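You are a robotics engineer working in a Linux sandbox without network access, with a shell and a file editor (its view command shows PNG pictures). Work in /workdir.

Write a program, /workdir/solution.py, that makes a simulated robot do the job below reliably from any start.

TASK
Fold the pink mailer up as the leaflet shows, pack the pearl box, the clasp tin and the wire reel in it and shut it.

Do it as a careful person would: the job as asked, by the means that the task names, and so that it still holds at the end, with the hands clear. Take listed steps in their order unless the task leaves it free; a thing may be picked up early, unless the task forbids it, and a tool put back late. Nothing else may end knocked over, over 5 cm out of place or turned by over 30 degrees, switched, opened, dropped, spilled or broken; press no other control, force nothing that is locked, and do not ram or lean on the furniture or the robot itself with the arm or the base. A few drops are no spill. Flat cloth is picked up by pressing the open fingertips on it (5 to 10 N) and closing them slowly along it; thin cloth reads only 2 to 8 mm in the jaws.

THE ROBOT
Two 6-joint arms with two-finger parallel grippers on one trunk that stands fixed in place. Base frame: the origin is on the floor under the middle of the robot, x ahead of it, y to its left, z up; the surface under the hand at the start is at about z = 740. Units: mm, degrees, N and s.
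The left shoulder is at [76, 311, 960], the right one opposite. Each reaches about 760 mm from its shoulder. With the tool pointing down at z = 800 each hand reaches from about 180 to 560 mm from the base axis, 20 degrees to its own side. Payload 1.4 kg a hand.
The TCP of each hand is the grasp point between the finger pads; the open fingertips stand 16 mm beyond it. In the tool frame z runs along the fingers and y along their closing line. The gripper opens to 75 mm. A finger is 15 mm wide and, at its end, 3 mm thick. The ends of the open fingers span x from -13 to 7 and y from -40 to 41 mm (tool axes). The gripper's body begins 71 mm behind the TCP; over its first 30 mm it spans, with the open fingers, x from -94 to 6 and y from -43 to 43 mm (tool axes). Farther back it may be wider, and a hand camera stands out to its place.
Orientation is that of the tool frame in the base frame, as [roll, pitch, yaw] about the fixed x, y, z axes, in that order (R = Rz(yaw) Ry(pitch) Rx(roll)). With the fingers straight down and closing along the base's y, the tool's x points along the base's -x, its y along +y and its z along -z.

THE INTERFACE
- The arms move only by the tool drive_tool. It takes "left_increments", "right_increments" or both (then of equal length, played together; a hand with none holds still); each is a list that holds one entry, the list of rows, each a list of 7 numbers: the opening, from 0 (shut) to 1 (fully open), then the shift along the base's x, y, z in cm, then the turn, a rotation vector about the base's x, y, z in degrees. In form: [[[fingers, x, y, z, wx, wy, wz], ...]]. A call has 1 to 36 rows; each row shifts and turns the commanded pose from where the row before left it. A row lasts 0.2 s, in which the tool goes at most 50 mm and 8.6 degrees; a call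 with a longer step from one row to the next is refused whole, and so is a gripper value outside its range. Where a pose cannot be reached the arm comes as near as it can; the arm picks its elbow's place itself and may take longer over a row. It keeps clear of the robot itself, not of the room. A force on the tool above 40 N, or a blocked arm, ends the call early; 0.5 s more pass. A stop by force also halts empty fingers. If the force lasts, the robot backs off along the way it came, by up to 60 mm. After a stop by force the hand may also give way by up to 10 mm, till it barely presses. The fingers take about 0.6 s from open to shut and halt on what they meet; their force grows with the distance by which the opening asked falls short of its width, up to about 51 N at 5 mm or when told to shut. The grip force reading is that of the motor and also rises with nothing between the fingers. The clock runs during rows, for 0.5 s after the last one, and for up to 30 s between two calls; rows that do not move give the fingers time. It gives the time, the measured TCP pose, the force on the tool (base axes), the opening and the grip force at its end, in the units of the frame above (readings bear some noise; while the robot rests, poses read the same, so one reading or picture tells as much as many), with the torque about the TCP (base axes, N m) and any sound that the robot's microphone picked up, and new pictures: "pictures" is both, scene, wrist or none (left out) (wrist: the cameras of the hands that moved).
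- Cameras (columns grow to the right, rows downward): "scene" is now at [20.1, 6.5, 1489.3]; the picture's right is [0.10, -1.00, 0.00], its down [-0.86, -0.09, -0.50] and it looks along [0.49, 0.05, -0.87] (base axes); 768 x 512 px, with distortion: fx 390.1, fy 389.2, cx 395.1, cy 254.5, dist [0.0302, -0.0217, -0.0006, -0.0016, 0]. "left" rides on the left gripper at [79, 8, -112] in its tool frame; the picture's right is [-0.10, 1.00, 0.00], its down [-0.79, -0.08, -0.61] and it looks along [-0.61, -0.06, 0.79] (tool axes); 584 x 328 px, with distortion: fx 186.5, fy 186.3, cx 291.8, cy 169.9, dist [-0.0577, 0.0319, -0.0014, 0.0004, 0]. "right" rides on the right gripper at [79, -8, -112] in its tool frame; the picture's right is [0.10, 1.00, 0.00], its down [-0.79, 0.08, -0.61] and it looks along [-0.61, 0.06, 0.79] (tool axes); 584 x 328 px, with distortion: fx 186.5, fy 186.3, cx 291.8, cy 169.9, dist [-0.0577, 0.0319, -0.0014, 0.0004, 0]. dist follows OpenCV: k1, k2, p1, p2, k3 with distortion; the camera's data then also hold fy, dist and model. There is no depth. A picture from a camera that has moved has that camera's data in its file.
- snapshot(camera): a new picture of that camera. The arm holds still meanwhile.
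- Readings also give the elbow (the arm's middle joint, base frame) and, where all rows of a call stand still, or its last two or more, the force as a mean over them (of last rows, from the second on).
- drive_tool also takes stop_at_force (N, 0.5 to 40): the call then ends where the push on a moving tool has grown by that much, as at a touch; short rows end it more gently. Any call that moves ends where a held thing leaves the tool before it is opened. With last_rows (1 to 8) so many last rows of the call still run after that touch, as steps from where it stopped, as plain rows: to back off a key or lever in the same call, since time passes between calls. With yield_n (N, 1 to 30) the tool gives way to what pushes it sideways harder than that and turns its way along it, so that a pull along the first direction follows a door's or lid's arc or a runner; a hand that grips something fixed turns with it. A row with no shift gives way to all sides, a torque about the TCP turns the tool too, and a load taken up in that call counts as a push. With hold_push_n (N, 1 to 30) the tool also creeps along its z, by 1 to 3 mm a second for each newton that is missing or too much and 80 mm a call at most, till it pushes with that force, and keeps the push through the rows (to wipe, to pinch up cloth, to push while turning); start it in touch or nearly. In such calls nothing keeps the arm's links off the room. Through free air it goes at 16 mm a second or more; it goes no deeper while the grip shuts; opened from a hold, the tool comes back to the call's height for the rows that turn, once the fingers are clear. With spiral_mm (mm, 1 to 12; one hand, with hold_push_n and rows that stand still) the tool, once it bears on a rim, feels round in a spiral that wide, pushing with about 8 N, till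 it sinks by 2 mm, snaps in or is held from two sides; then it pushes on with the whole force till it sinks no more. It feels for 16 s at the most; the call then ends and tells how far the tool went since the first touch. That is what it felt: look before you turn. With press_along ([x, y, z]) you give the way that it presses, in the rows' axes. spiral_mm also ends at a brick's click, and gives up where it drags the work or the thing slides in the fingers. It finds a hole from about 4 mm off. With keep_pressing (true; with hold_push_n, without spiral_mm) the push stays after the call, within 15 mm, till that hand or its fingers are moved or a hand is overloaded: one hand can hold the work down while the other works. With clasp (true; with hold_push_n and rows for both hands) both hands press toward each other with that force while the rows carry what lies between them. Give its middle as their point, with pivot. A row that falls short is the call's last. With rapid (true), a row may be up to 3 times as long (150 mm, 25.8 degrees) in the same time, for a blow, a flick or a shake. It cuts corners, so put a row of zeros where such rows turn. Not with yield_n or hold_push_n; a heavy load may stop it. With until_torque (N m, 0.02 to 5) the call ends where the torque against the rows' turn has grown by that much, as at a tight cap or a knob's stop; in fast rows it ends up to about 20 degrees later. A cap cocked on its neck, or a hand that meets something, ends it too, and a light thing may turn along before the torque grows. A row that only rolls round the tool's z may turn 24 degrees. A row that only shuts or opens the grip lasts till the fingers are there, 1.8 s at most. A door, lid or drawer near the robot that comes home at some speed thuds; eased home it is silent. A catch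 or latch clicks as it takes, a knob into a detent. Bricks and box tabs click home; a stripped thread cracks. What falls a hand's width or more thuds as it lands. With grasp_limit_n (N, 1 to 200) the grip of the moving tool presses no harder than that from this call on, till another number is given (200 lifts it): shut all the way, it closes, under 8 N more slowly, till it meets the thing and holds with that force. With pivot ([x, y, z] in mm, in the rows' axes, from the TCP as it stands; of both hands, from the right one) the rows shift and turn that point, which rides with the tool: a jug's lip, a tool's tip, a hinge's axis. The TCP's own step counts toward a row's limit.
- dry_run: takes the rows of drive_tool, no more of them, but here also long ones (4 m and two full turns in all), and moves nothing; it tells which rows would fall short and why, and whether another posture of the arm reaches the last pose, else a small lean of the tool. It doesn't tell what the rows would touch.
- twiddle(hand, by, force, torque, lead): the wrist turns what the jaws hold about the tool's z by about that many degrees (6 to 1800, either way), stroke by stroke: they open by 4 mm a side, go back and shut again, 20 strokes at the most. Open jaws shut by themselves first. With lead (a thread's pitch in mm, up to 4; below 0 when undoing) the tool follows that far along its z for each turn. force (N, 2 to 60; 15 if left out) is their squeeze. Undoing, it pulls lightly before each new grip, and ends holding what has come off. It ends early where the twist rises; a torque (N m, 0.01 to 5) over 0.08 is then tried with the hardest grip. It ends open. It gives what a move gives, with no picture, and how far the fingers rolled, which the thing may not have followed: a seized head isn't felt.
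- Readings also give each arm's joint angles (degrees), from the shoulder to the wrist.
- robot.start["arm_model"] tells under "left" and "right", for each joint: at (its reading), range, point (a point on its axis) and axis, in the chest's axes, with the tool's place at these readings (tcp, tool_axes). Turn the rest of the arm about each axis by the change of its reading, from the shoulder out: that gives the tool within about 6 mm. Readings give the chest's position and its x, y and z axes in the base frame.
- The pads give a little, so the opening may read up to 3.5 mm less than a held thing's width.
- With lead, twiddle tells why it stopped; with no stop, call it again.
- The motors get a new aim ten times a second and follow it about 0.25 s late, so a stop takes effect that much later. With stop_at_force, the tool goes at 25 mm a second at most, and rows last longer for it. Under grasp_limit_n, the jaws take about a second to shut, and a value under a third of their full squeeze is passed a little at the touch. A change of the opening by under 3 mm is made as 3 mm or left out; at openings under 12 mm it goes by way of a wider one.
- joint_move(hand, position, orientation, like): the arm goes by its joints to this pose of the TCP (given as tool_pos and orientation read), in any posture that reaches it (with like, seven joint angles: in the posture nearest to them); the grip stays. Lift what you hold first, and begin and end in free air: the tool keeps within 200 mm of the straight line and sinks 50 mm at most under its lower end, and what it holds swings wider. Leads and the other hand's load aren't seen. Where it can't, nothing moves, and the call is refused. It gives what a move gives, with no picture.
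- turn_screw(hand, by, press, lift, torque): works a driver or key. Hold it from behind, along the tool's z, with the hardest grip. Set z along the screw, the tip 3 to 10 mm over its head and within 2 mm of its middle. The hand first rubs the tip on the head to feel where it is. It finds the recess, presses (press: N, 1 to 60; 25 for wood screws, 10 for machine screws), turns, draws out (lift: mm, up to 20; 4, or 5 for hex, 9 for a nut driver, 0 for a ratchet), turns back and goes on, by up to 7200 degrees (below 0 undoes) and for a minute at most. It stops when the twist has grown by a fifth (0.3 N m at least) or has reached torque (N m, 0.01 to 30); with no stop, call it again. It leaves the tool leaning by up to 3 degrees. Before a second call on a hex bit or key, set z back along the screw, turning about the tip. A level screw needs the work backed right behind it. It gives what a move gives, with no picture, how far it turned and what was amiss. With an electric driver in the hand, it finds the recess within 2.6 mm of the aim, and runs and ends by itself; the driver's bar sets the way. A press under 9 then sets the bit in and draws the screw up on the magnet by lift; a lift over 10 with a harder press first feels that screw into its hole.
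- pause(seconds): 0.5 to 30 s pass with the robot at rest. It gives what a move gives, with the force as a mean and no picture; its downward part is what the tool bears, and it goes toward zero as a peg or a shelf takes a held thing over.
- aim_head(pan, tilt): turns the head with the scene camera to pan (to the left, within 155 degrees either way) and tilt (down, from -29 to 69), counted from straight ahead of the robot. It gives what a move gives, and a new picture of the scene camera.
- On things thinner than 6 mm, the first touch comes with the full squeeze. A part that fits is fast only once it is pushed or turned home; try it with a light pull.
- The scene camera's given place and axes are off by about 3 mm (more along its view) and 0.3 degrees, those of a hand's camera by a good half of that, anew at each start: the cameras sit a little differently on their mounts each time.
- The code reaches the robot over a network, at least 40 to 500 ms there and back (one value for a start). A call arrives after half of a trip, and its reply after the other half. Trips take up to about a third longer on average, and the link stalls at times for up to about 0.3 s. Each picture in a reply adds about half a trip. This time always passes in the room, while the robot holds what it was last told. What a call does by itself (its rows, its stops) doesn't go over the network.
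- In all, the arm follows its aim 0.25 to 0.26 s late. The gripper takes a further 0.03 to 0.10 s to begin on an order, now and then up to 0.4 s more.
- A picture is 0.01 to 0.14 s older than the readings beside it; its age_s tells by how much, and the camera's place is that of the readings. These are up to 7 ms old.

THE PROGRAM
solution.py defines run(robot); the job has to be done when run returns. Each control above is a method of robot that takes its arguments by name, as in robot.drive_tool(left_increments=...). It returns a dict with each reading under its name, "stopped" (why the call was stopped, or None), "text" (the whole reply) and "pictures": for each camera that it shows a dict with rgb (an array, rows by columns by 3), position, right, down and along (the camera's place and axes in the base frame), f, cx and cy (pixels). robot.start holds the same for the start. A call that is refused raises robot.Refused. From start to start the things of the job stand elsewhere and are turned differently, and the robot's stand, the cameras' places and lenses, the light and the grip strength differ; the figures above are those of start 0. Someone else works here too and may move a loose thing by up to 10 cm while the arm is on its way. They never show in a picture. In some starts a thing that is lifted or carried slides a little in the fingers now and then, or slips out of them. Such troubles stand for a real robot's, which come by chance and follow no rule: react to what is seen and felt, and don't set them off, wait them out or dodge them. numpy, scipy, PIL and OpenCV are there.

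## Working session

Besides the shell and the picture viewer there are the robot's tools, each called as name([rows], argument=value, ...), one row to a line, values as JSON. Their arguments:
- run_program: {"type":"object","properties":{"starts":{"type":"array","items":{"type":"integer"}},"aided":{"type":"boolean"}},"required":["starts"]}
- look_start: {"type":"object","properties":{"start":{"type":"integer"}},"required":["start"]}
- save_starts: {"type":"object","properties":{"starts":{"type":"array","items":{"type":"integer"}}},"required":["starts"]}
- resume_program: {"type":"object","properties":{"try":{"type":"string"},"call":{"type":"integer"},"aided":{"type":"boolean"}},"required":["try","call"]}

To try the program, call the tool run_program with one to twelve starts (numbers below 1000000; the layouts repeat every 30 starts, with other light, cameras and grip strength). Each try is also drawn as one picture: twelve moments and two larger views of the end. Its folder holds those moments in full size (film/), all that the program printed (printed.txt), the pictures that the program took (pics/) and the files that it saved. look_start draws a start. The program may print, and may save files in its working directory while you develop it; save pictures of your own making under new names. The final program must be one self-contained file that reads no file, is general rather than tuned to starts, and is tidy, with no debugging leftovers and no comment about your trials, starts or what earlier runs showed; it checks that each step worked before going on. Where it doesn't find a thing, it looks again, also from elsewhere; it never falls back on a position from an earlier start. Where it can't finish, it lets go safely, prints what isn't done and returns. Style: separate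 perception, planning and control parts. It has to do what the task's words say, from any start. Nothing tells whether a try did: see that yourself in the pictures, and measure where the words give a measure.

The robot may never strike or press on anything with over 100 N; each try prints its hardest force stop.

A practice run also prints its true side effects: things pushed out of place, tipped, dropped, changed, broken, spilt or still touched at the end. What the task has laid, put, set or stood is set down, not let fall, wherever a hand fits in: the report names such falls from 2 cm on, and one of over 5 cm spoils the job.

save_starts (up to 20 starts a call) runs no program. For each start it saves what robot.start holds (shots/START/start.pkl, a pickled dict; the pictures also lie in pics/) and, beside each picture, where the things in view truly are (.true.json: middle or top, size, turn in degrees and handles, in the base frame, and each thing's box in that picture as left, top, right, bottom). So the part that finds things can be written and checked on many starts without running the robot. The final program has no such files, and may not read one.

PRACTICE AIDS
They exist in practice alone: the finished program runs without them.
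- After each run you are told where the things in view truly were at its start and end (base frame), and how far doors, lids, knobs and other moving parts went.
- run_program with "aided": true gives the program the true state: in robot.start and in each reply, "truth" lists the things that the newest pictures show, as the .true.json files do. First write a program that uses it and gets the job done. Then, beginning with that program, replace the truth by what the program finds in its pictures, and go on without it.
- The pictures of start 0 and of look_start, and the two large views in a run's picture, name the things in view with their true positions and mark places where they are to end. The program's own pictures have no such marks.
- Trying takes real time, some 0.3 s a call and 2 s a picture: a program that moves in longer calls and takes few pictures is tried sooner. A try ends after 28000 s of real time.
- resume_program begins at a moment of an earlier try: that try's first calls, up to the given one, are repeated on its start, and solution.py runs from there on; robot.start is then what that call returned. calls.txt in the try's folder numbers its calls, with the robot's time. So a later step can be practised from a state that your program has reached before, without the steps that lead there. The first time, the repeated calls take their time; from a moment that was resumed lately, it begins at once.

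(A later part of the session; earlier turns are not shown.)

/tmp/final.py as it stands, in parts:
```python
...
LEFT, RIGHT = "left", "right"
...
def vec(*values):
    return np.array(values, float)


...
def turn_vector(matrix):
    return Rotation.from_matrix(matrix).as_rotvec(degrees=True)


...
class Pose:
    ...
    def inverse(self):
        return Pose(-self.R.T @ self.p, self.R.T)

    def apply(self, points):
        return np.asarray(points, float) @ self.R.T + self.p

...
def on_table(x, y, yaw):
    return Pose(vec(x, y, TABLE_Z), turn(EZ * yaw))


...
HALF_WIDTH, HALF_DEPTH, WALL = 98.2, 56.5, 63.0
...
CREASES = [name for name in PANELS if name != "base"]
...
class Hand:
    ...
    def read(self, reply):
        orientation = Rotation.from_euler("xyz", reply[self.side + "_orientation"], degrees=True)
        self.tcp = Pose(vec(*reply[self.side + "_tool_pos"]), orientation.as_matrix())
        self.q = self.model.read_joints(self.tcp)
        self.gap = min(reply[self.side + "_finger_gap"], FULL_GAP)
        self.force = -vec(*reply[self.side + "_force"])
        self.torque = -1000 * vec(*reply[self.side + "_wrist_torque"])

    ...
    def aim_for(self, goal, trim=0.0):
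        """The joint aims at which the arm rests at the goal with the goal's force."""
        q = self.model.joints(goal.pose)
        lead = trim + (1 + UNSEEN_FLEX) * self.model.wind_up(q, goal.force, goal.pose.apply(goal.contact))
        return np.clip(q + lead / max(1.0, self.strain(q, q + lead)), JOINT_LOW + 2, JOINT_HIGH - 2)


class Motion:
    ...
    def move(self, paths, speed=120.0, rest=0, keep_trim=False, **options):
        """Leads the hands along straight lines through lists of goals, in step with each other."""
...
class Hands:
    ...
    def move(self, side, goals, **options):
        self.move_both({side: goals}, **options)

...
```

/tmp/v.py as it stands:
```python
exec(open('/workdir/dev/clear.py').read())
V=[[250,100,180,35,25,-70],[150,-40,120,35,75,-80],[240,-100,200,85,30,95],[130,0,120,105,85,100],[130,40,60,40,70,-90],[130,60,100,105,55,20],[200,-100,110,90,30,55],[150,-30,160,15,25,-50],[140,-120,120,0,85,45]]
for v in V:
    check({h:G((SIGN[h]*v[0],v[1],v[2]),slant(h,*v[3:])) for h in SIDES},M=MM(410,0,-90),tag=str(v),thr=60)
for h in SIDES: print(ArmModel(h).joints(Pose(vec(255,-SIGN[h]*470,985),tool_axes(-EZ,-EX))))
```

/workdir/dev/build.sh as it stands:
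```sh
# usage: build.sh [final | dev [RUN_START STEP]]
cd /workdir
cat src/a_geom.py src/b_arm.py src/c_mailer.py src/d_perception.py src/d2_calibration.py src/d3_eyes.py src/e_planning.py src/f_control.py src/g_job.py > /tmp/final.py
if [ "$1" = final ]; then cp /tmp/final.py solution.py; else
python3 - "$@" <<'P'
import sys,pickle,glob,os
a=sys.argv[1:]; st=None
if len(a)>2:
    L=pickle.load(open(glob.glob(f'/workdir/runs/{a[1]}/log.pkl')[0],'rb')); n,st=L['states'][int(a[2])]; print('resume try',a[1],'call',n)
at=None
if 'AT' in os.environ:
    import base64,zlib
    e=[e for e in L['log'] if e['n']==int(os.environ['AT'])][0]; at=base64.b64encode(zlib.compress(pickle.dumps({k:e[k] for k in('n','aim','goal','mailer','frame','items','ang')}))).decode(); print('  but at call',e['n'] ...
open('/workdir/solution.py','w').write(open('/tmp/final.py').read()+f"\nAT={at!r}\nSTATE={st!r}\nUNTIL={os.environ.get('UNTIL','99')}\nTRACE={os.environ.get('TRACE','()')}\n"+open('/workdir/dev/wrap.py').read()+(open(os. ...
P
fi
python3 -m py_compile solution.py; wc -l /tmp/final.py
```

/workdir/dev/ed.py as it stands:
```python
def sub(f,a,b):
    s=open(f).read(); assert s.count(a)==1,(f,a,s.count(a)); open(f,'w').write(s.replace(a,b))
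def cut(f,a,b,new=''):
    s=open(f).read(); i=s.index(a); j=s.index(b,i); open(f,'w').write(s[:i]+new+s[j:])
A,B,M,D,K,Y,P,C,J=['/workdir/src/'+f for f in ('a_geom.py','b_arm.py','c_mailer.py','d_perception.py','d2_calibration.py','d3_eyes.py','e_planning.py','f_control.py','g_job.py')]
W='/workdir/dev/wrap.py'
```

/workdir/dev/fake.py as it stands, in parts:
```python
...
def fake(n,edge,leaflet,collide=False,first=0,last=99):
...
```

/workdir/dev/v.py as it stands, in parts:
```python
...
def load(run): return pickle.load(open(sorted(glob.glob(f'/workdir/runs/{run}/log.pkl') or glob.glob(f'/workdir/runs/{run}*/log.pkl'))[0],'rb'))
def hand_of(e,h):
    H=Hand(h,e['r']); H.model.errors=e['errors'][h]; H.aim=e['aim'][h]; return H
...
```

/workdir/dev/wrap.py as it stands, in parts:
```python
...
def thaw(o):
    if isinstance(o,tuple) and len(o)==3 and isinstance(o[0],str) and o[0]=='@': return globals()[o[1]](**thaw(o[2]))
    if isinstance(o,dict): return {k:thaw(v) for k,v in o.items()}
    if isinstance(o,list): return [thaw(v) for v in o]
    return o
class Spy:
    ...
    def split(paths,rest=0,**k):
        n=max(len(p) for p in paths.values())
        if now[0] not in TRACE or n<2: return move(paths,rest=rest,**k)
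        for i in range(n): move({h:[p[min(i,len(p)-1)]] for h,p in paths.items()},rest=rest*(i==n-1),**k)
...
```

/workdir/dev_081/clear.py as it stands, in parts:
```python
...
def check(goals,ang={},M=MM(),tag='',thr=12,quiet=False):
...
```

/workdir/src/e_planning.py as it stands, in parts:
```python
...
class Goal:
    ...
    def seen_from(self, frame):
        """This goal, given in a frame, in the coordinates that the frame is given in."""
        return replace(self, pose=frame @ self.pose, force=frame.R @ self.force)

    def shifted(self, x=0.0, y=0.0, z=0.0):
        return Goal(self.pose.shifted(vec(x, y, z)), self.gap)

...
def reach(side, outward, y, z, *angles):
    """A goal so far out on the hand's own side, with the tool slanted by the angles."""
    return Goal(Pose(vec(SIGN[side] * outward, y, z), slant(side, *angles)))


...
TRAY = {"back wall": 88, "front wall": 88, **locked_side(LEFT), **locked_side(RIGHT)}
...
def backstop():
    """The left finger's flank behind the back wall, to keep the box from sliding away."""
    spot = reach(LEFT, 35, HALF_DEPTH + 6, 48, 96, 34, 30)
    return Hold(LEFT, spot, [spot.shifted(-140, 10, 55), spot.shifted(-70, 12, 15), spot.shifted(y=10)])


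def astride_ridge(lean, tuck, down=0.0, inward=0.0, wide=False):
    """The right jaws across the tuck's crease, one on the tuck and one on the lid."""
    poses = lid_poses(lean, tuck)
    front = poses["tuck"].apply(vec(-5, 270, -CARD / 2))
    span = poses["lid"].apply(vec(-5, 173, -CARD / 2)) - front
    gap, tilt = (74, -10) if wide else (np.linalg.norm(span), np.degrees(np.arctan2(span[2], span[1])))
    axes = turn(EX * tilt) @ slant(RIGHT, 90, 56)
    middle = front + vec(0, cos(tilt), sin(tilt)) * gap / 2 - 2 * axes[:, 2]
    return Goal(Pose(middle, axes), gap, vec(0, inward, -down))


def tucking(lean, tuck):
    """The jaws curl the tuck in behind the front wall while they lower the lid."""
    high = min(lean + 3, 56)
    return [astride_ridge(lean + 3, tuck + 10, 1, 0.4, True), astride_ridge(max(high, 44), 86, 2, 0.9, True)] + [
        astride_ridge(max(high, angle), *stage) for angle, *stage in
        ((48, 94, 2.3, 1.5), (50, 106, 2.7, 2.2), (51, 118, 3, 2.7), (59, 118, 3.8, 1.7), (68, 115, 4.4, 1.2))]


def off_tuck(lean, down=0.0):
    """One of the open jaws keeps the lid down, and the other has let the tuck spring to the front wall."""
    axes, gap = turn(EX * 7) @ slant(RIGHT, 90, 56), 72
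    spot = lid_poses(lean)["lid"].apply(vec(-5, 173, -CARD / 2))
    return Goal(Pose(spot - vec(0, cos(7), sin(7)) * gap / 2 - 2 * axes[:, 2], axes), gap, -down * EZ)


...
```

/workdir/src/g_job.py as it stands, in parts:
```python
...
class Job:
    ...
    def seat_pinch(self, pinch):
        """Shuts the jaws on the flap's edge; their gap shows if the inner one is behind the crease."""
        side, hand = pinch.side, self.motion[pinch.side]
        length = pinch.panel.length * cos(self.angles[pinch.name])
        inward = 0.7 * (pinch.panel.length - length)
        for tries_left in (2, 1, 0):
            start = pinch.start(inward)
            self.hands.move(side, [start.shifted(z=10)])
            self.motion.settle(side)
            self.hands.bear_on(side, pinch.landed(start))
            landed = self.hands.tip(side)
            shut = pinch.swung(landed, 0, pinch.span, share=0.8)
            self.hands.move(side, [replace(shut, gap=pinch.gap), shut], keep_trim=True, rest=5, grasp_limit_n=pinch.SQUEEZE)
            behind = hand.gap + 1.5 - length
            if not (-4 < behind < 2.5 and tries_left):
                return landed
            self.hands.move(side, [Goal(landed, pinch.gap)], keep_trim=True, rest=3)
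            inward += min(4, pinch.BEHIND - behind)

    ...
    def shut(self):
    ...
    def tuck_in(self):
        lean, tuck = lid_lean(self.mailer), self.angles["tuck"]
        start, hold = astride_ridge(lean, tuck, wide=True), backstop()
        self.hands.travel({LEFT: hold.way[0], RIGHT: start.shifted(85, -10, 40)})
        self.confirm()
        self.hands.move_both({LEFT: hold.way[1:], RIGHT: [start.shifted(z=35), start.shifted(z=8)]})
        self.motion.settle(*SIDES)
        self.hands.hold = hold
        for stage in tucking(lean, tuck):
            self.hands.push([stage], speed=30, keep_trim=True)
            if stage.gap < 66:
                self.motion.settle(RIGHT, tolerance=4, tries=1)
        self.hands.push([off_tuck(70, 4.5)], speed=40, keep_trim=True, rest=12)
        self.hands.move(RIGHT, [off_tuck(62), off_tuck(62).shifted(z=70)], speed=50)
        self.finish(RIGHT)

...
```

```bash
cd /workdir && cat > /tmp/ed1.py <<'E'
exec(open('/workdir/dev/ed.py').read())
sub(P,"(59, 118, 3.8, 1.7), (68, 115, 4.4, 1.2))","(60, 118, 3.8, 1.7), (70, 114, 4.4, 1.1))")
sub(J,"off_tuck(70, 4.5)","off_tuck(72, 4.5)")
sub(J,"[off_tuck(62), off_tuck(62).shifted(z=70)]","[off_tuck(64), off_tuck(64).shifted(z=70)]")
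s=open(P).read().replace("vec(-5, 270,","vec(-12, 270,").replace("vec(-5, 173,","vec(-12, 173,"); open(P,'w').write(s)
sub(P,"reach(LEFT, 35, HALF_DEPTH + 6, 48, 96, 34, 30)","reach(LEFT, 32, HALF_DEPTH + 6, 48, 96, 34, 30)")
E
python3 /tmp/ed1.py; sh dev/build.sh final
cat > /tmp/e2.py <<'E'
exec(open('/workdir/dev/fake.py').read().split("if __name__")[0])
F=on_table(447,0,-89); h=backstop()
for g in [astride_ridge(46,61,wide=True).shifted(z=35)]+tucking(46,61)+[off_tuck(72)]:
    r=[(round(d),n) for d,n in check({LEFT:h.goal,RIGHT:g},{**dict.fromkeys(CREASES,0),**TRAY,'lid':45,'tuck':90,'left lid wing':88,'right lid wing':88},F,quiet=True) if '.' not in n or 'joint' in n][:3]
    print(r)
E
python3 /tmp/e2.py
cat > dev/fp.py <<'E'
exec(open('/workdir/dev/v.py').read().split("if __name__")[0])
for d in sorted(glob.glob('/workdir/runs/1[3-9]*/log.pkl')):
    name=d.split('/')[-2]
    if not int(sys.argv[1])<=int(name[:3])<=int(sys.argv[2]): continue
    L=pickle.load(open(d,'rb')); S=L['states']
    if 3 not in S or 4 not in S: continue
    o=''
    for e in L['log']:
        if not S[3][0]<e['n']<=S[4][0]: continue
        if e['where'] in('seat_pinch','pinch_up') and 'right_tool_pos' in e['r'] and e['call']=='drive_tool':
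            F=thaw(e['frame']); H=hand_of(e,RIGHT); t=F.inverse()@H.tip; g=thaw(e['goal'][RIGHT]).seen_from(F.inverse())
            if abs(t.p[0]-40)<45 and t.p[2]<40 and np.linalg.norm(g.force)>10:
                inner=max([t.apply(vec(0,s*H.gap/2,0)) for s in(-1,1)],key=lambda p:p[1]); outer=min([t.apply(vec(0,s*H.gap/2,0)) for s in(-1,1)],key=lambda p:p[1])
                o+=f" {e['n']}:g{H.gap:.0f} i({inner[0]:.0f},{inner[1]:.0f},{inner[2]:.0f}) oz{outer[2]:.0f}"+('!' if e['r']['stopped'] else '')
        for l in L['looks']:
            if l['n']==e['n'] and l['expected'] and list(l['expected'])==['front wall']: o+=f" => {e['ang']['front wall']:.0f}\n   "
    print(name,f"x{thaw(L['log'][S[3][0]]['frame']).p[0]:.0f}",o.rstrip())
E
python3 dev/fp.py 131 134
```

```text
2330 /tmp/final.py
[(28, 'r.joint'), (36, 'l.joint'), (41, 'body-finger')]
[(26, 'body-finger'), (36, 'l.joint'), (38, 'r.joint')]
[(18, 'body-finger'), (34, 'body-body'), (36, 'l.joint')]
[(26, 'body-finger'), (36, 'l.joint'), (42, 'body-body')]
[(34, 'body-finger'), (36, 'l.joint'), (46, 'finger-tip')]
[(36, 'l.joint'), (40, 'body-finger'), (47, 'finger-tip')]
[(36, 'l.joint'), (50, 'finger-tip'), (52, 'tip-tip')]
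[(36, 'l.joint'), (52, 'tip-tip'), (52, 'finger-tip')]
[(36, 'l.joint'), (50, 'body-finger'), (51, 'finger-tip')]
131_start10 x397  112:g74 i(40,-52,4) oz1 113:g65 i(42,-53,4) oz1 114:g59 i(43,-56,7) oz46 => 20
    125:g74 i(40,-49,5) oz2 126:g61 i(41,-53,4) oz2 127:g52 i(42,-55,8) oz43 => 35
131_start11 x377  77:g75 i(44,-50,5) oz2 78:g64 i(45,-55,4) oz2 79:g50 i(43,-56,6) oz38 => 4
    88:g74 i(44,-52,5) oz2 89:g64 i(45,-56,4) oz2 90:g59 i(43,-56,7) oz46 => 22
131_start12 x397  84:g75 i(41,-50,4) oz-2 85:g67 i(42,-50,4) oz-2 86:g59 i(41,-53,7) oz43 => 20
    95:g74 i(42,-48,4) oz-1 96:g61 i(42,-48,4) oz-1 97:g52 i(41,-52,7) oz40 => 37
131_start13 x396  64:g75 i(41,-50,6) oz3 65:g67 i(43,-51,5) oz3 66:g49 i(43,-54,7) oz39 => 14
    74:g75 i(40,-51,6) oz3 75:g66 i(42,-53,6) oz3 76:g57 i(42,-57,8) oz46 => 29
131_start5 x397  67:g75 i(39,-53,3) oz-1 68:g66 i(40,-53,4) oz-1 69:g59 i(44,-54,4) oz41 => 20
131_start7 x400  98:g75 i(42,-53,3) oz-3 99:g64 i(43,-53,3) oz-4 100:g59 i(44,-56,5) oz42 => 20
    111:g75 i(40,-49,3) oz-1 112:g62 i(39,-46,6) oz1! => 22
133_start13 x394  67:g75 i(41,-51,7) oz3 68:g66 i(42,-54,5) oz2 69:g48 i(42,-56,7) oz38 => 15
    77:g75 i(42,-50,6) oz3 78:g65 i(44,-52,5) oz3 79:g57 i(45,-55,8) oz46 => 29
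133_start15 x420  81:g74 i(40,-51,5) oz-0 82:g68 i(40,-50,4) oz-0 83:g59 i(41,-52,6) oz44 => 20
    91:g74 i(41,-49,5) oz-0 92:g64 i(40,-50,5) oz-0 93:g57 i(42,-62,13) oz35! => 21
133_start18 x423  71:g75 i(40,-51,3) oz-2 72:g67 i(41,-50,3) oz-3 73:g59 i(39,-48,6) oz42 => 19
    81:g74 i(42,-49,3) oz-2 82:g63 i(43,-49,3) oz-3 83:g53 i(44,-53,7) oz41 => 34
133_start19 x400  91:g75 i(41,-50,6) oz3 92:g65 i(42,-54,5) oz2 93:g49 i(38,-50,7) oz38 => 15
    103:g74 i(40,-47,7) oz3 104:g68 i(41,-49,5) oz2 105:g57 i(39,-53,9) oz46 => 29
133_start20 x400  77:g74 i(41,-53,5) oz-0 78:g66 i(42,-52,4) oz-1 79:g59 i(43,-55,6) oz44 => 20
    88:g74 i(40,-47,5) oz-1 89:g58 i(40,-48,5) oz-1 96:g74 i(41,-45,4) oz-1 97:g60 i(41,-46,4) oz-1 101:g74 i(39,-40,5) oz-0 102:g67 i(39,-41,5) oz0 103:g54 i(34,-32,6) oz38 => 32
134_start17 x380  85:g75 i(40,-51,6) oz3 86:g67 i(42,-52,4) oz2 87:g50 i(42,-54,6) oz39 => 12
    96:g74 i(39,-49,5) oz2 97:g67 i(40,-52,4) oz2 98:g58 i(35,-45,7) oz43 => 26
134_start22 x397  67:g75 i(39,-54,3) oz1 68:g66 i(41,-55,3) oz1 69:g49 i(45,-53,3) oz34 => 11
    80:g74 i(35,-51,4) oz2 81:g68 i(37,-51,3) oz2 82:g63 i(42,-57,9) oz25! => 13
    94:g75 i(36,-51,4) oz1 95:g68 i(37,-51,3) oz1 96:g58 i(42,-52,4) oz41 => 26
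134_start23 x397  91:g75 i(41,-51,4) oz-2 92:g65 i(37,-49,8) oz1! => 1
    107:g75 i(40,-50,4) oz-2 108:g67 i(41,-50,4) oz-3 109:g58 i(35,-41,7) oz40 => 19
134_start24 x399  92:g75 i(40,-51,7) oz2 93:g62 i(42,-59,5) oz2 100:g75 i(42,-46,6) oz2 101:g71 i(44,-47,5) oz2 102:g48 i(43,-51,6) oz37 => 16
    113:g75 i(40,-47,6) oz2 114:g67 i(42,-50,5) oz2 115:g57 i(41,-53,7) oz44 => 29
134_start26 x395  72:g75 i(41,-52,5) oz2 73:g67 i(43,-52,4) oz2 74:g59 i(45,-56,6) oz44 => 18
134_start27 x399  73:g75 i(39,-49,5) oz-1 74:g68 i(36,-46,9) oz2! => 1
    89:g74 i(39,-48,5) oz-2 90:g71 i(40,-48,4) oz-2 91:g58 i(37,-45,6) oz41 => 18
134_start28 x367  68:g75 i(40,-48,7) oz3 69:g66 i(41,-53,5) oz3 70:g50 i(37,-46,6) oz37 => 0
    79:g74 i(42,-49,7) oz3 80:g63 i(43,-56,5) oz3 85:g74 i(41,-46,7) oz3 86:g68 i(42,-50,5) oz3 87:g48 i(39,-47,7) oz37 => 13
    104:g74 i(42,-50,7) oz3 105:g64 i(43,-53,5) oz3 106:g58 i(39,-50,7) oz45 => 26
134_start29 x402  91:g75 i(42,-51,5) oz-0 92:g65 i(39,-49,9) oz2! => 1
    107:g75 i(40,-48,5) oz-1 108:g67 i(40,-50,5) oz-1 109:g59 i(39,-53,7) oz45 => 22
```

```bash
cd /workdir && cat > /tmp/e3.py <<'E'
exec(open('/workdir/dev/v.py').read().split("if __name__")[0])
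for d in sorted(glob.glob('/workdir/runs/13[134]*/log.pkl')):
    name=d.split('/')[-2]; L=pickle.load(open(d,'rb')); S=L['states']
    if 3 not in S or 4 not in S: continue
    E=[e for e in L['log'] if S[3][0]<e['n'] and e['where']=='seat_pinch' and e['call']=='drive_tool' and np.linalg.norm(thaw(e['goal'][RIGHT]).force)>10][:2]
    o=name
    for e in E:
        F=thaw(e['frame']); H=hand_of(e,RIGHT); o+=f" F{F.R.T@H.force} gf{e['r']['right_gripper_force']:.0f} lag{H.aim-H.q}"+'!'*bool(e['r']['stopped'])
    print(o)
    if E[-1]['r']['stopped']: print('    ',E[-1]['r']['stopped'])
E
python3 /tmp/e3.py
```

```text
131_start10 F[ -6.  -0. -25.] gf0 lag[1. 6. 2. 2. 1. 0.] F[ -4.   4. -23.] gf7 lag[0. 5. 1. 1. 2. 0.]
131_start11 F[ -5.  -1. -26.] gf0 lag[ 1.  5.  2.  0.  2. -0.] F[ -3.   6. -21.] gf12 lag[-0.  4.  2. -1.  3. -0.]
131_start12 F[ -4.   7. -23.] gf0 lag[-0.  5.  2.  2. -0.  0.] F[ -3.   6. -21.] gf14 lag[-1.  5.  1.  1.  1. -0.]
131_start13 F[ -5.  -1. -24.] gf0 lag[ 1.  6.  3.  0.  1. -0.] F[ -3.   4. -21.] gf11 lag[-0.  5.  2. -0.  1. -0.]
131_start5 F[ -3.   5. -21.] gf0 lag[-0.  5.  2.  3. -1.  1.] F[ -3.   4. -19.] gf15 lag[-0.  5.  2.  2. -1.  0.]
131_start7 F[ -3.   4. -21.] gf0 lag[-0.  5.  1.  3. -1.  0.] F[ -2.   5. -19.] gf13 lag[-0.  5.  1.  2. -0.  0.]
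133_start13 F[ -3.  -0. -24.] gf0 lag[1. 6. 3. 1. 1. 0.] F[ -4.   3. -22.] gf10 lag[ 0.  5.  2. -0.  2. -0.]
133_start15 F[ -4.   4. -24.] gf0 lag[ 0.  6.  2.  2. -1.  0.] F[ -3.   5. -20.] gf13 lag[-0.  5.  1.  0.  0. -0.]
133_start18 F[ -3.   3. -17.] gf0 lag[0. 5. 2. 2. 0. 1.] F[ -3.   4. -18.] gf10 lag[0. 5. 2. 0. 1. 1.]
133_start19 F[ -4.  -2. -22.] gf0 lag[1. 5. 2. 0. 1. 0.] F[ -4.   4. -20.] gf8 lag[ 0.  4.  1. -1.  2. -0.]
133_start20 F[ -4.   4. -25.] gf0 lag[-0.  5.  2.  2. -1.  1.] F[ -4.   4. -20.] gf14 lag[-0.  5.  2.  0. -0.  0.]
134_start17 F[ -4.  -2. -22.] gf0 lag[1. 5. 2. 1. 1. 0.] F[ -4.   3. -21.] gf9 lag[-0.  4.  2.  0.  2. -0.]
134_start22 F[ -3.  -1. -22.] gf0 lag[1. 5. 2. 3. 0. 1.] F[ -3.   3. -20.] gf10 lag[0. 5. 1. 2. 0. 0.]
134_start23 F[ -2.   4. -23.] gf0 lag[0. 5. 2. 3. 0. 1.] F[-0. -0.  0.] gf0 lag[-0.  5.  1.  2.  1. -0.]!
     stopped in row 2 (right hand): the force on the tool passed its limit at 40 N (the readings are from after the stop); the commanded pose is now the measured one
134_start24 F[ -4.  -2. -24.] gf0 lag[0. 5. 3. 0. 1. 0.] F[ -4.   4. -21.] gf8 lag[-0.  5.  2. -0.  2. -1.]
134_start26 F[ -1.  -3. -19.] gf0 lag[1. 5. 2. 2. 1. 0.] F[ -3.   4. -20.] gf11 lag[0. 5. 2. 1. 1. 0.]
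134_start27 F[ -3.   4. -22.] gf0 lag[ 0.  5.  2.  2. -0.  0.] F[ 1. -1. -0.] gf0 lag[-0.  5.  2.  1.  1. -0.]!
     stopped in row 2 (right hand): the force on the tool passed its limit at 40 N (the readings are from after the stop); the commanded pose is now the measured one
134_start28 F[ -5.  -1. -24.] gf0 lag[1. 5. 2. 0. 2. 0.] F[ -3.   5. -20.] gf8 lag[-0.  4.  1. -1.  3. -1.]
134_start29 F[ -4.   7. -25.] gf0 lag[ 0.  5.  2.  1. -0.  1.] F[0. 0. 1.] gf0 lag[-0.  5.  1.  1.  0. -0.]!
     stopped in row 2 (right hand): the force on the tool passed its limit at 40 N (the readings are from after the stop); the commanded pose is now the measured one
```

```bash
cd /workdir && cat > /tmp/e3.py <<'E'
exec(open('/workdir/dev/v.py').read().split("if __name__")[0])
np.set_printoptions(precision=1,suppress=True)
for name in ('134_start17','134_start28','134_start22','134_start23','133_start20','131_start5'):
    L=load(name); S=L['states']
    E=[e for e in L['log'] if S[3][0]<e['n'] and e['where'] in('seat_pinch','pinch_up') and e['call']=='drive_tool']
    k=[i for i,e in enumerate(E) if np.linalg.norm(thaw(e['goal'][RIGHT]).force)>10][0]
    print(name,'errors',E[0]['errors'][RIGHT][:6])
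    for e in E[k-2:k+3]:
        F=thaw(e['frame']); H=hand_of(e,RIGHT); g=thaw(e['goal'][RIGHT]); t=H.tip
        print('  ',e['n'],'F',F.R.T@H.force,'T',np.round(F.R.T@H.torque),'e',F.R.T@(t.p-g.pose.p),'tw',F.R.T@turn_vector(t.R@g.pose.R.T),'trim',H.aim-H.aim_for(g),'q',np.round(H.q))
E
python3 /tmp/e3.py
```

```text
134_start17 errors [ 0.2  0.3  0.7 -0.3  0.9  1. ]
   83 F [-0.4 -0.   1. ] T [ 20. -10.  50.] e [-0.3 -0.2 -0.7] tw [-0.1 -0.2  0. ] trim [ 0.1  0.2 -0.1  0.2 -0.  -0.1] q [ 46.  25. 130.   4.  74. -42.]
   84 F [-1.2 -0.3 -7.9] T [329.  93. -70.] e [-0.  -0.8  4.9] tw [-0.1 -0.1  0.1] trim [ 0.1  0.2 -0.1  0.2 -0.  -0.1] q [ 46.  26. 130.   3.  74. -42.]
   85 F [ -3.9  -1.7 -21.7] T [ 829.  116. -230.] e [-0.6 -1.2  4.1] tw [-1.6  0.7 -0.4] trim [ 0.1  0.2 -0.1  0.2 -0.  -0.1] q [ 46.  26. 130.   3.  73. -42.]
   86 F [ -3.5   3.5 -21. ] T [-80.  29.  20.] e [ 2.  -0.3 -0.9] tw [-0.5 -0.3 -0.3] trim [ 0.1  0.2 -0.1  0.2 -0.  -0.1] q [ 45.  27. 129.   4.  73. -42.]
   87 F [ -2.4   4.8 -17.5] T [-11. 130.  30.] e [ 2.6  3.9 -6.3] tw [ 1.6 -0.3  0.6] trim [ 0.1  0.2 -0.1  0.   0.1 -0.1] q [ 32.  56.  79.  64.  47. -58.]
134_start28 errors [ 0.5  0.5  0.5 -3.7  0.6  3. ]
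   66 F [ 0.6 -0.8  0.7] T [0. 0. 0.] e [-0.3  0.6 -1. ] tw [ 0.   0.1 -0.1] trim [ 0.2  0.1 -0.2 -0.2  0.1  0.3] q [ 45.  25. 130.   7.  74. -45.]
   67 F [-0.6 -0.2 -7.1] T [290.  51. -90.] e [-0.9  0.6  4.5] tw [ 0.1  0.2 -0. ] trim [ 0.2  0.1 -0.2 -0.2  0.1  0.3] q [ 46.  26. 130.   5.  74. -45.]
   68 F [ -4.8  -1.3 -23.7] T [ 840.   32. -240.] e [-0.1  1.9  4.8] tw [-0.7  0.5 -0.6] trim [ 0.2  0.1 -0.2 -0.2  0.1  0.3] q [ 45.  27. 130.   6.  74. -44.]
   69 F [ -3.1   4.7 -19.8] T [  0. -40. -80.] e [ 0.8 -2.9 -0.9] tw [-0.8  0.1 -0.5] trim [ 0.2  0.1 -0.2 -0.2  0.1  0.3] q [ 44.  27. 129.   6.  73. -44.]
   70 F [ -0.9   5.  -15.2] T [-90.  70.  20.] e [-3.3  7.5 -7.8] tw [2.7 0.6 0.4] trim [ 0.2  0.  -0.2 -0.  -0.   0.3] q [ 31.  57.  78.  66.  48. -60.]
134_start22 errors [ 0.1 -0.9  0.9  6.9  0.3  0.5]
   65 F [-0.2  0.1 -0.2] T [-0. 20.  0.] e [0.7 0.4 0.6] tw [0.  0.2 0. ] trim [ 0.2  0.6  0.2 -0.4  0.1  0.2] q [ 47.  25. 129.  -2.  76. -40.]
   66 F [-2.6 -0.3 -9.6] T [ 427.  149. -100.] e [ 1.9 -1.4  4.1] tw [-0.4 -0.2  0. ] trim [ 0.2  0.6  0.2 -0.4  0.1  0.2] q [ 47.  26. 129.  -3.  76. -40.]
   67 F [ -3.5  -1.2 -22.5] T [ 526.  201. -120.] e [-1.7 -4.   2.2] tw [-2.1  1.4 -0.4] trim [ 0.2  0.6  0.2 -0.4  0.1  0.2] q [ 47.  27. 129.  -4.  74. -40.]
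   68 F [ -2.6   3.1 -19.9] T [-184.  196.   30.] e [2.2 0.3 0.1] tw [ 0.   0.  -0.2] trim [ 0.2  0.6  0.2 -0.4  0.1  0.2] q [ 46.  27. 129.  -4.  74. -40.]
   69 F [ -2.7   3.5 -18.1] T [ 15. 260.  80.] e [ 6.8  6.7 -7.7] tw [ 2.3 -1.1  1.4] trim [ 0.2  0.7  0.2 -0.7  0.3  0.1] q [ 32.  57.  80.  56.  48. -56.]
134_start23 errors [ 0.6  0.7  0.3 -0.3  0.3 -1.3]
   89 F [-0.6  0.4 -0.4] T [10. 40. 10.] e [-0.3 -0.6 -0.8] tw [ 0.1 -0.1 -0.2] trim [ 0.5  0.4 -0.  -0.1  1.1  0.2] q [ 43.  27. 127.   6.  74. -42.]
   90 F [-0.6  0.6 -3. ] T [-80.  49.   0.] e [ 1.2 -1.7  1.4] tw [-0.1 -0.6 -0.1] trim [ 0.5  0.4 -0.  -0.1  1.1  0.2] q [ 43.  28. 127.   5.  74. -42.]
   91 F [ -2.4   3.7 -23.4] T [-831.   83.  110.] e [ 1.  -1.   0.7] tw [ 0.6 -0.7  0.2] trim [ 0.5  0.4 -0.  -0.1  1.1  0.2] q [ 44.  28. 127.   4.  75. -42.]
   92 F [-0.1 -0.1  0.2] T [  0. -10.  10.] e [-3.4  4.2  4. ] tw [ 1.6  0.5 -0.1] trim [ 0.5  0.4 -0.  -0.1  1.1  0.2] q [ 44.  28. 127.   3.  76. -42.]
   99 F [ 0.2 -0.6  0.4] T [-10. -20.   0.] e [ 4.1 -2.2 -4.2] tw [-0.4 -0.8  0.1] trim [-0.1 -0.4 -0.2  0.3 -0.3 -0.2] q [  0.   5. 113.  48.  47. -67.]
133_start20 errors [-1.1 -0.1  0.6 -0.5 -2.3  1.7]
   75 F [-0.9  0.7 -1.2] T [41. 49.  0.] e [ 0.4 -0.4 -0.3] tw [-0.2 -0.   0.1] trim [ 0.   0.4  0.2 -0.3  0.   0. ] q [ 43.  27. 126.   8.  76. -49.]
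   76 F [-2.2  2.4 -4.9] T [-140.  -18.   10.] e [ 1.9 -2.7  2. ] tw [-0.4 -0.3  0. ] trim [ 0.   0.4  0.2 -0.3  0.   0. ] q [ 43.  28. 127.   6.  76. -48.]
   77 F [ -4.1   3.6 -24.6] T [-839.   44.  170.] e [ 0.9 -2.8  2.1] tw [-0.3 -0.1  0.3] trim [ 0.   0.4  0.2 -0.3  0.   0. ] q [ 43.  28. 127.   6.  76. -48.]
   78 F [ -3.6   4.5 -20. ] T [-480.  -12.   60.] e [ 1.2  2.3 -0.3] tw [ 0.6 -0.3  0.1] trim [ 0.   0.4  0.2 -0.3  0.   0. ] q [ 43.  28. 127.   6.  76. -49.]
   79 F [ -3.3   5.8 -19.6] T [-300.   15.  -50.] e [ 2.6  0.3 -1.5] tw [ 0.7 -0.5  0.8] trim [ 0.   0.3  0.2  0.  -0.1  0.1] q [ 31.  60.  71.  72.  52. -64.]
131_start5 errors [-0.2 -0.3  0.5  4.9  0.4  2.3]
   65 F [-1.5  2.2 -1.4] T [ 49.  51. -20.] e [-0.3 -0.4  0.6] tw [-0.1 -0.1  0. ] trim [ 0.   0.4  0.2 -0.3  0.   0. ] q [ 46.  25. 128.   0.  75. -43.]
   66 F [-2.2  1.9 -5.4] T [-72.  68. 100.] e [ 1.5 -2.5  2.2] tw [-0.4 -0.3  0. ] trim [ 0.   0.4  0.2 -0.3  0.   0. ] q [ 46.  26. 129.  -2.  75. -43.]
   67 F [ -3.1   4.8 -20.8] T [-633.  136.  180.] e [-0.4 -3.8  1.4] tw [-0.7  0.1  0.2] trim [ 0.   0.4  0.2 -0.3  0.   0. ] q [ 47.  27. 129.  -2.  75. -43.]
   68 F [ -2.7   4.2 -19.1] T [-473.  150.   90.] e [ 0.1  2.  -0.2] tw [ 0.6 -0.3 -0. ] trim [ 0.   0.4  0.2 -0.3  0.   0. ] q [ 46.  27. 129.  -2.  75. -43.]
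   69 F [ -2.3   4.1 -18.5] T [-225.  215.   60.] e [ 4.4  2.7 -3. ] tw [ 1.4 -0.8  1.2] trim [ 0.   0.3  0.2  0.  -0.1  0.1] q [ 32.  56.  79.  60.  48. -59.]
```

```bash
cd /workdir && cat > /tmp/ed1.py <<'E'
exec(open('/workdir/dev/ed.py').read())
sub(J,"""            self.hands.move(side, [replace(shut, gap=pinch.gap), shut], keep_trim=True, rest=5, grasp_limit_n=pinch.SQUEEZE)
""","""            self.hands.move(side, [replace(shut, gap=gap) for gap in np.linspace(pinch.gap, shut.gap, 9)],
                            keep_trim=True, rest=3, grasp_limit_n=pinch.SQUEEZE)
""")
E
python3 /tmp/ed1.py; for s in 23 27 29; do UNTIL=3 sh dev/build.sh dev 134_start$s 3; done; UNTIL=3 sh dev/build.sh dev 134_start23 3
```

```text
resume try 134_start23 call 83
2331 /tmp/final.py
resume try 134_start27 call 65
2331 /tmp/final.py
resume try 134_start29 call 86
2331 /tmp/final.py
resume try 134_start23 call 83
2331 /tmp/final.py
```

resume_program(try="134_start23", call=83, aided=true)

```text
start 23: the program ran to its end; ended at 367 s after 38 calls; force stops 0; side effects: none; picture: runs/141_start23/film.png
truly, at the start (base frame, mm): pink mailer middle [462.0, 33.0, 741.0], turned -136.0 degrees; pearl box middle [612.0, 365.0, 748.0], turned -67.0 degrees; pink mailer inside top [465.0, 30.0, 743.0], turned -136.0 degrees; clasp tin middle [452.0, 272.0, 748.0], turned 104.0 degrees; wire reel middle [447.0, -290.0, 748.0], turned -135.0 degrees; pink mailer right wall top middle [345.0, -83.0, 741.0], turned to 0.0 degrees (shut 90.0, open 0.0); pink mailer right inner wall middle [320.0, -107.0, 741.0], turned to 0.0 degrees (shut 90.0, open 0.0); pink mailer right outer wall middle [369.0, -58.0, 741.0], turned to -0.0 degrees (shut 90.0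, open 0.0); pink mailer right front ear middle [316.0, 11.0, 741.0], turned to -0.0 degrees (shut 90.0, open 0.0); pink mailer right back ear middle [437.0, -113.0, 741.0], turned to 0.0 degrees (shut 90.0, open 0.0); pink mailer front wall middle [401.0, 95.0, 741.0], turned to 0.0 degrees (shut 90.0, open 0.0); pink mailer left front ear middle [487.0, 179.0, 741.0], turned to -0.0 degrees (shut 90.0, open 0.0); pink mailer back wall middle [524.0, -30.0, 741.0], turned to -0.0 degrees (shut 90.0, open 0.0); pink mailer right lid wing middle [506.0, -169.0, 741.0], turned to 0.0 degrees (shut 90.0, open 0.0); pink mailer left outer wall middle [555.0, 124.0, 741.0], turned to -0.0 degrees (shut 90.0, open 0.0); pink mailer lid middle [584.0, -92.0, 741.0], turned to -0.0 degrees (shut 90.0, open 0.0)
truly, at the end (base frame, mm): pink mailer middle [403.0, 2.0, 742.0], turned -91.0 degrees; pearl box middle [612.0, 365.0, 748.0], turned -67.0 degrees; pink mailer inside top [407.0, 2.0, 743.0], turned -91.0 degrees; clasp tin middle [444.0, 434.0, 748.0], turned 128.0 degrees; wire reel middle [439.0, -441.0, 748.0], turned -156.0 degrees; pink mailer right inner wall middle [400.0, -195.0, 752.0], turned to 20.6 degrees (shut 90.0, open 0.0); pink mailer right wall top middle [400.0, -163.0, 742.0], turned to -0.3 degrees (shut 90.0, open 0.0); pink mailer right outer wall middle [401.0, -128.0, 742.0], turned to 0.0 degrees (shut 90.0, open 0.0); pink mailer right front ear middle [316.0, -117.0, 752.0], turned to 0.0 degrees (shut 90.0, open 0.0); pink mailer right back ear middle [488.0, -120.0, 742.0], turned to 0.1 degrees (shut 90.0, open 0.0); pink mailer right lid wing middle [576.0, -111.0, 742.0], turned to 0.1 degrees (shut 90.0, open 0.0); pink mailer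 front wall middle [317.0, 3.0, 752.0], turned to 20.2 degrees (shut 90.0, open 0.0); pink mailer back wall middle [491.0, 0.0, 742.0], turned to -0.0 degrees (shut 90.0, open 0.0); pink mailer lid middle [577.0, -1.0, 742.0], turned to 0.0 degrees (shut 90.0, open 0.0); pink mailer left front ear middle [320.0, 123.0, 752.0], turned to 0.1 degrees (shut 90.0, open 0.0); pink mailer left outer wall middle [405.0, 132.0, 742.0], turned to 0.0 degrees (shut 90.0, open 0.0)
truly, parts that move: pink mailer right wall top turns from 90 (shut) to 0 (open) degrees: 0 at the start, -0.3 to 0.6 on the way, -0.3 at the end; pink mailer right inner wall turns from 90 (shut) to 0 (open) degrees: 0 at the start, 0 to 44 on the way, 20.6 at the end; pink mailer right outer wall turns from 90 (shut) to 0 (open) degrees: -0 at the start, -0.1 to 0.7 on the way, 0 at the end; pink mailer right front ear turns from 90 (shut) to 0 (open) degrees: -0 at the start, -0 to 0.1 on the way, 0 at the end; pink mailer right back ear turns from 90 (shut) to 0 (open) degrees: 0 at the start, 0 to 0.1 on the way, 0.1 at the end; pink mailer front wall turns from 90 (shut) to 0 (open) degrees: 0 at the start, 0 to 43.7 on the way, 20.2 at the end; pink mailer left front ear turns from 90 (shut) to 0 (open) degrees: -0 at the start, -0 to 0.1 on the way, 0.1 at the end; pink mailer back wall turns from 90 (shut) to 0 (open) degrees: -0 at the start, -0 to -0 on the way, -0 at the end
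DONE calls 121 t 366 cpu 2
```

```bash
cd /workdir && UNTIL=3 sh dev/build.sh dev 134_start27 3
```

```text
resume try 134_start27 call 65
2331 /tmp/final.py
```

resume_program(try="134_start27", call=65, aided=true)

```text
start 27: the program ran to its end; ended at 327 s after 40 calls; force stops 0; side effects: none; picture: runs/142_start27/film.png
truly, at the start (base frame, mm): pink mailer middle [449.0, -20.0, 741.0], turned -85.0 degrees; pearl box middle [375.0, 267.0, 748.0], turned 97.0 degrees; pink mailer inside top [453.0, -19.0, 743.0], turned -85.0 degrees; clasp tin middle [408.0, 431.0, 748.0], turned -54.0 degrees; wire reel middle [524.0, -398.0, 748.0], turned -23.0 degrees; pink mailer front wall middle [362.0, -27.0, 741.0], turned to 0.0 degrees (shut 90.0, open 0.0); pink mailer right front ear middle [373.0, -146.0, 741.0], turned to -0.0 degrees (shut 90.0, open 0.0); pink mailer right outer wall middle [460.0, -149.0, 741.0], turned to -0.0 degrees (shut 90.0, open 0.0); pink mailer right wall top middle [463.0, -184.0, 741.0], turned to 0.0 degrees (shut 90.0, open 0.0); pink mailer left front ear middle [353.0, 93.0, 741.0], turned to -0.0 degrees (shut 90.0, open 0.0); pink mailer right inner wall middle [466.0, -218.0, 741.0], turned to 0.0 degrees (shut 90.0, open 0.0); pink mailer right back ear middle [546.0, -132.0, 741.0], turned to 0.0 degrees (shut 90.0, open 0.0); pink mailer back wall middle [537.0, -12.0, 741.0], turned to -0.0 degrees (shut 90.0, open 0.0); pink mailer left outer wall middle [438.0, 110.0, 741.0], turned to -0.0 degrees (shut 90.0, open 0.0); pink mailer left inner wall middle [433.0, 179.0, 741.0], turned to 0.0 degrees (shut 90.0, open 0.0); pink mailer left wall top middle [436.0, 145.0, 741.0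], turned to 0.0 degrees (shut 90.0, open 0.0)
truly, at the end (base frame, mm): pink mailer middle [411.0, 3.0, 742.0], turned -88.0 degrees; pearl box middle [526.0, 435.0, 748.0], turned 16.0 degrees; pink mailer inside top [415.0, 3.0, 743.0], turned -88.0 degrees; clasp tin middle [408.0, 431.0, 748.0], turned -54.0 degrees; wire reel middle [520.0, -441.0, 748.0], turned -28.0 degrees; pink mailer right inner wall middle [416.0, -195.0, 751.0], turned to 18.7 degrees (shut 90.0, open 0.0); pink mailer right wall top middle [416.0, -162.0, 742.0], turned to -0.4 degrees (shut 90.0, open 0.0); pink mailer right outer wall middle [415.0, -127.0, 742.0], turned to 0.0 degrees (shut 90.0, open 0.0); pink mailer right front ear middle [330.0, -119.0, 752.0], turned to 0.0 degrees (shut 90.0, open 0.0); pink mailer right back ear middle [501.0, -115.0, 742.0], turned to 0.1 degrees (shut 90.0, open 0.0); pink mailer right lid wing middle [589.0, -103.0, 742.0], turned to 0.1 degrees (shut 90.0, open 0.0); pink mailer front wall middle [325.0, 0.0, 752.0], turned to 19.7 degrees (shut 90.0, open 0.0); pink mailer back wall middle [499.0, 5.0, 742.0], turned to -0.0 degrees (shut 90.0, open 0.0); pink mailer lid middle [586.0, 7.0, 742.0], turned to 0.0 degrees (shut 90.0, open 0.0); pink mailer left front ear middle [323.0, 120.0, 752.0], turned to 0.1 degrees (shut 90.0, open 0.0); pink mailer tuck flap middle [668.0, 10.0, 742.0], turned to 0.0 degrees (shut 90.0, open 0.0)
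truly, parts that move: pink mailer front wall turns from 90 (shut) to 0 (open) degrees: 0 at the start, 0 to 43.2 on the way, 19.7 at the end; pink mailer right front ear turns from 90 (shut) to 0 (open) degrees: -0 at the start, -0 to -0 on the way, 0 at the end; pink mailer right outer wall turns from 90 (shut) to 0 (open) degrees: -0 at the start, -0.1 to 0.7 on the way, 0 at the end; pink mailer right wall top turns from 90 (shut) to 0 (open) degrees: 0 at the start, -0.4 to 0.7 on the way, -0.4 at the end; pink mailer left front ear turns from 90 (shut) to 0 (open) degrees: -0 at the start, -0 to 0.1 on the way, 0.1 at the end; pink mailer right inner wall turns from 90 (shut) to 0 (open) degrees: 0 at the start, 0 to 42.7 on the way, 18.7 at the end; pink mailer right back ear turns from 90 (shut) to 0 (open) degrees: 0 at the start, 0 to 0.2 on the way, 0.1 at the end; pink mailer back wall turns from 90 (shut) to 0 (open) degrees: -0 at the start, -0 to -0 on the way, -0 at the end
DONE calls 105 t 326 cpu 2
```

```bash
cd /workdir && cat dev/items.py; python3 dev/items.py 134_start24 524 545 l | cut -c1-200; python3 dev/items.py 134_start27 10 22 l | cut -c1-200
```

```text
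exec(open('/workdir/dev/v.py').read().split("if __name__")[0])
a=sys.argv; L=load(a[1])['log']; prev=None
for e in L:
    if not int(a[2])<=e['n']<=int(a[3]): continue
    o=f"{e['n']} {e['where'][:9]} {e['call'][:4]} {' '.join(e['r']['pictures'])}"
    if 'left_tool_pos' in e['r']:
        for h in SIDES:
            if h[0] in a[4]: H=hand_of(e,h); o+=f" {h[0]}{H.tip.p} e{H.tip.p-thaw(e['goal'][h]).pose.p} g{H.gap:.0f}"
    if e['r']['pictures']:
        o+=' true '+' '.join(f"{x['name'][:5]}{[round(v) for v in x['centre']]}{x['yaw']:.0f}" for x in things(e['r']) if 'pink' not in x['name'] and 'centre' in x)
    I=' '.join(f"{i.name[:5]}{i.pose.p[:2]}{yaw_of(i.pose):.0f}" for i in thaw(e['items']) if i.pose)
    if I!=prev: print('   believed',I); prev=I
    import re; print(re.sub(r'\s+',' ',o).replace('[ ','[').replace('.','').replace('-0','0'))
   believed pearl[443.   5.]-2 clasp[557. 433.]1 wire [ 476. -436.]-10
524 put_in driv l[390 198 931] e[0 -2 1] g54
525 put_in snap scene true pearl[442, 7, 751]177 clasp[559, 435, 748]-142 wire [486, -421, 748]88
   believed pearl[440.   7.]-2 clasp[557. 433.]1 wire [ 476. -436.]-10
526 pick driv l[557 434 816] e[-1 0 3] g68
527 pick snap left true pearl[442, 7, 751]177 clasp[559, 435, 748]-142 wire [486, -421, 748]88
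   believed pearl[440.   7.]-2 clasp[559. 439.]-8 wire [ 476. -436.]-10
528 pick driv l[559 438 763] e[-1 -2 -2] g68
529 pick driv l[562 441 747] e[2 1 4] g68
530 pick driv l[562 442 746] e[2 2 3] g0
531 pick driv l[560 439 788] e[0 0 0] g0
532 break_off driv l[557 441 838] e[-3 1 0] g0
533 find driv l[255 469 987] e[0 -1 2] g0
534 find snap scene true pearl[442, 7, 751]177 clasp[604, 505, 748]-142 wire [486, -421, 748]88
   believed pearl[440.   7.]-2 clasp[599. 503.]1 wire [ 476. -436.]-10
535 pack driv l[390 201 931] e[0 1 1] g0
536 pack snap scene true pearl[442, 7, 751]177 clasp[604, 505, 748]-142 wire [486, -421, 748]88
537 pick driv l[604 504 815] e[2 0 1] g68
538 pick snap left true pearl[442, 7, 751]177 clasp[604, 505, 748]-142 wire [486, -421, 748]88
   believed pearl[440.   7.]-2 clasp[607. 511.]7 wire [ 476. -436.]-10
539 pick driv l[611 511 813] e[1 -1 0] g68
540 pick snap left true pearl[442, 7, 751]177 clasp[604, 505, 748]-142 wire [486, -421, 748]88
   believed pearl[440.   7.]-2 clasp[607. 510.]-5 wire [ 476. -436.]-10
541 pick driv l[609 510 766] e[0 -2 1] g68
542 pick driv l[609 512 748] e[0 0 4] g68
543 pick driv l[610 514 748] e[1 2 4] g42
544 pick driv l[606 509 787] e[-3 -3 -1] g42
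545 set_down driv l[541 501 786] e[-2 0 -2] g42
   believed 
10 calibrate driv l[255 471 985] e[0 1 0] g75
11 calibrate snap scene true pearl[375, 267, 748]97 clasp[408, 431, 748]-54 wire [524, -398, 748]-23
12 calibrate snap scene true pearl[375, 267, 748]97 clasp[408, 431, 748]-54 wire [524, -398, 748]-23
13 find snap scene true pearl[375, 267, 748]97 clasp[408, 431, 748]-54 wire [524, -398, 748]-23
   believed pearl[370. 268.]97 clasp[404. 433.]2 wire [ 521. -395.]5
14 pick driv l[369 270 812] e[-1 0 -1] g68
15 pick snap left true pearl[375, 267, 748]97 clasp[408, 431, 748]-54 wire [524, -398, 748]-23
   believed pearl[371. 270.]97 clasp[404. 433.]2 wire [ 521. -395.]5
16 pick driv l[371 270 765] e[1 -1 0] g68
17 pick driv l[371 272 743] e[1 1 0] g68
18 pick driv l[371 273 743] e[1 2 0] g0
19 pick driv l[372 273 790] e[1 2 1] g0
20 break_off driv l[374 273 839] e[2 0 -1] g0
21 find driv l[256 470 985] e[1 0 0] g0
22 find snap scene true pearl[445, 315, 748]90 clasp[408, 431, 748]-54 wire [524, -398, 748]-23
```

```bash
cd /workdir && sh dev/build.sh dev && wc -l src/*.py solution.py && ls runs | tail -5
```

```text
2331 /tmp/final.py
   113 src/a_geom.py
   126 src/b_arm.py
   119 src/c_mailer.py
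    85 src/d2_calibration.py
    77 src/d3_eyes.py
   302 src/d_perception.py
   599 src/e_planning.py
   271 src/f_control.py
   639 src/g_job.py
  2441 solution.py
  4772 total
138_start26
139_start26
140_start26
141_start23
142_start27
```

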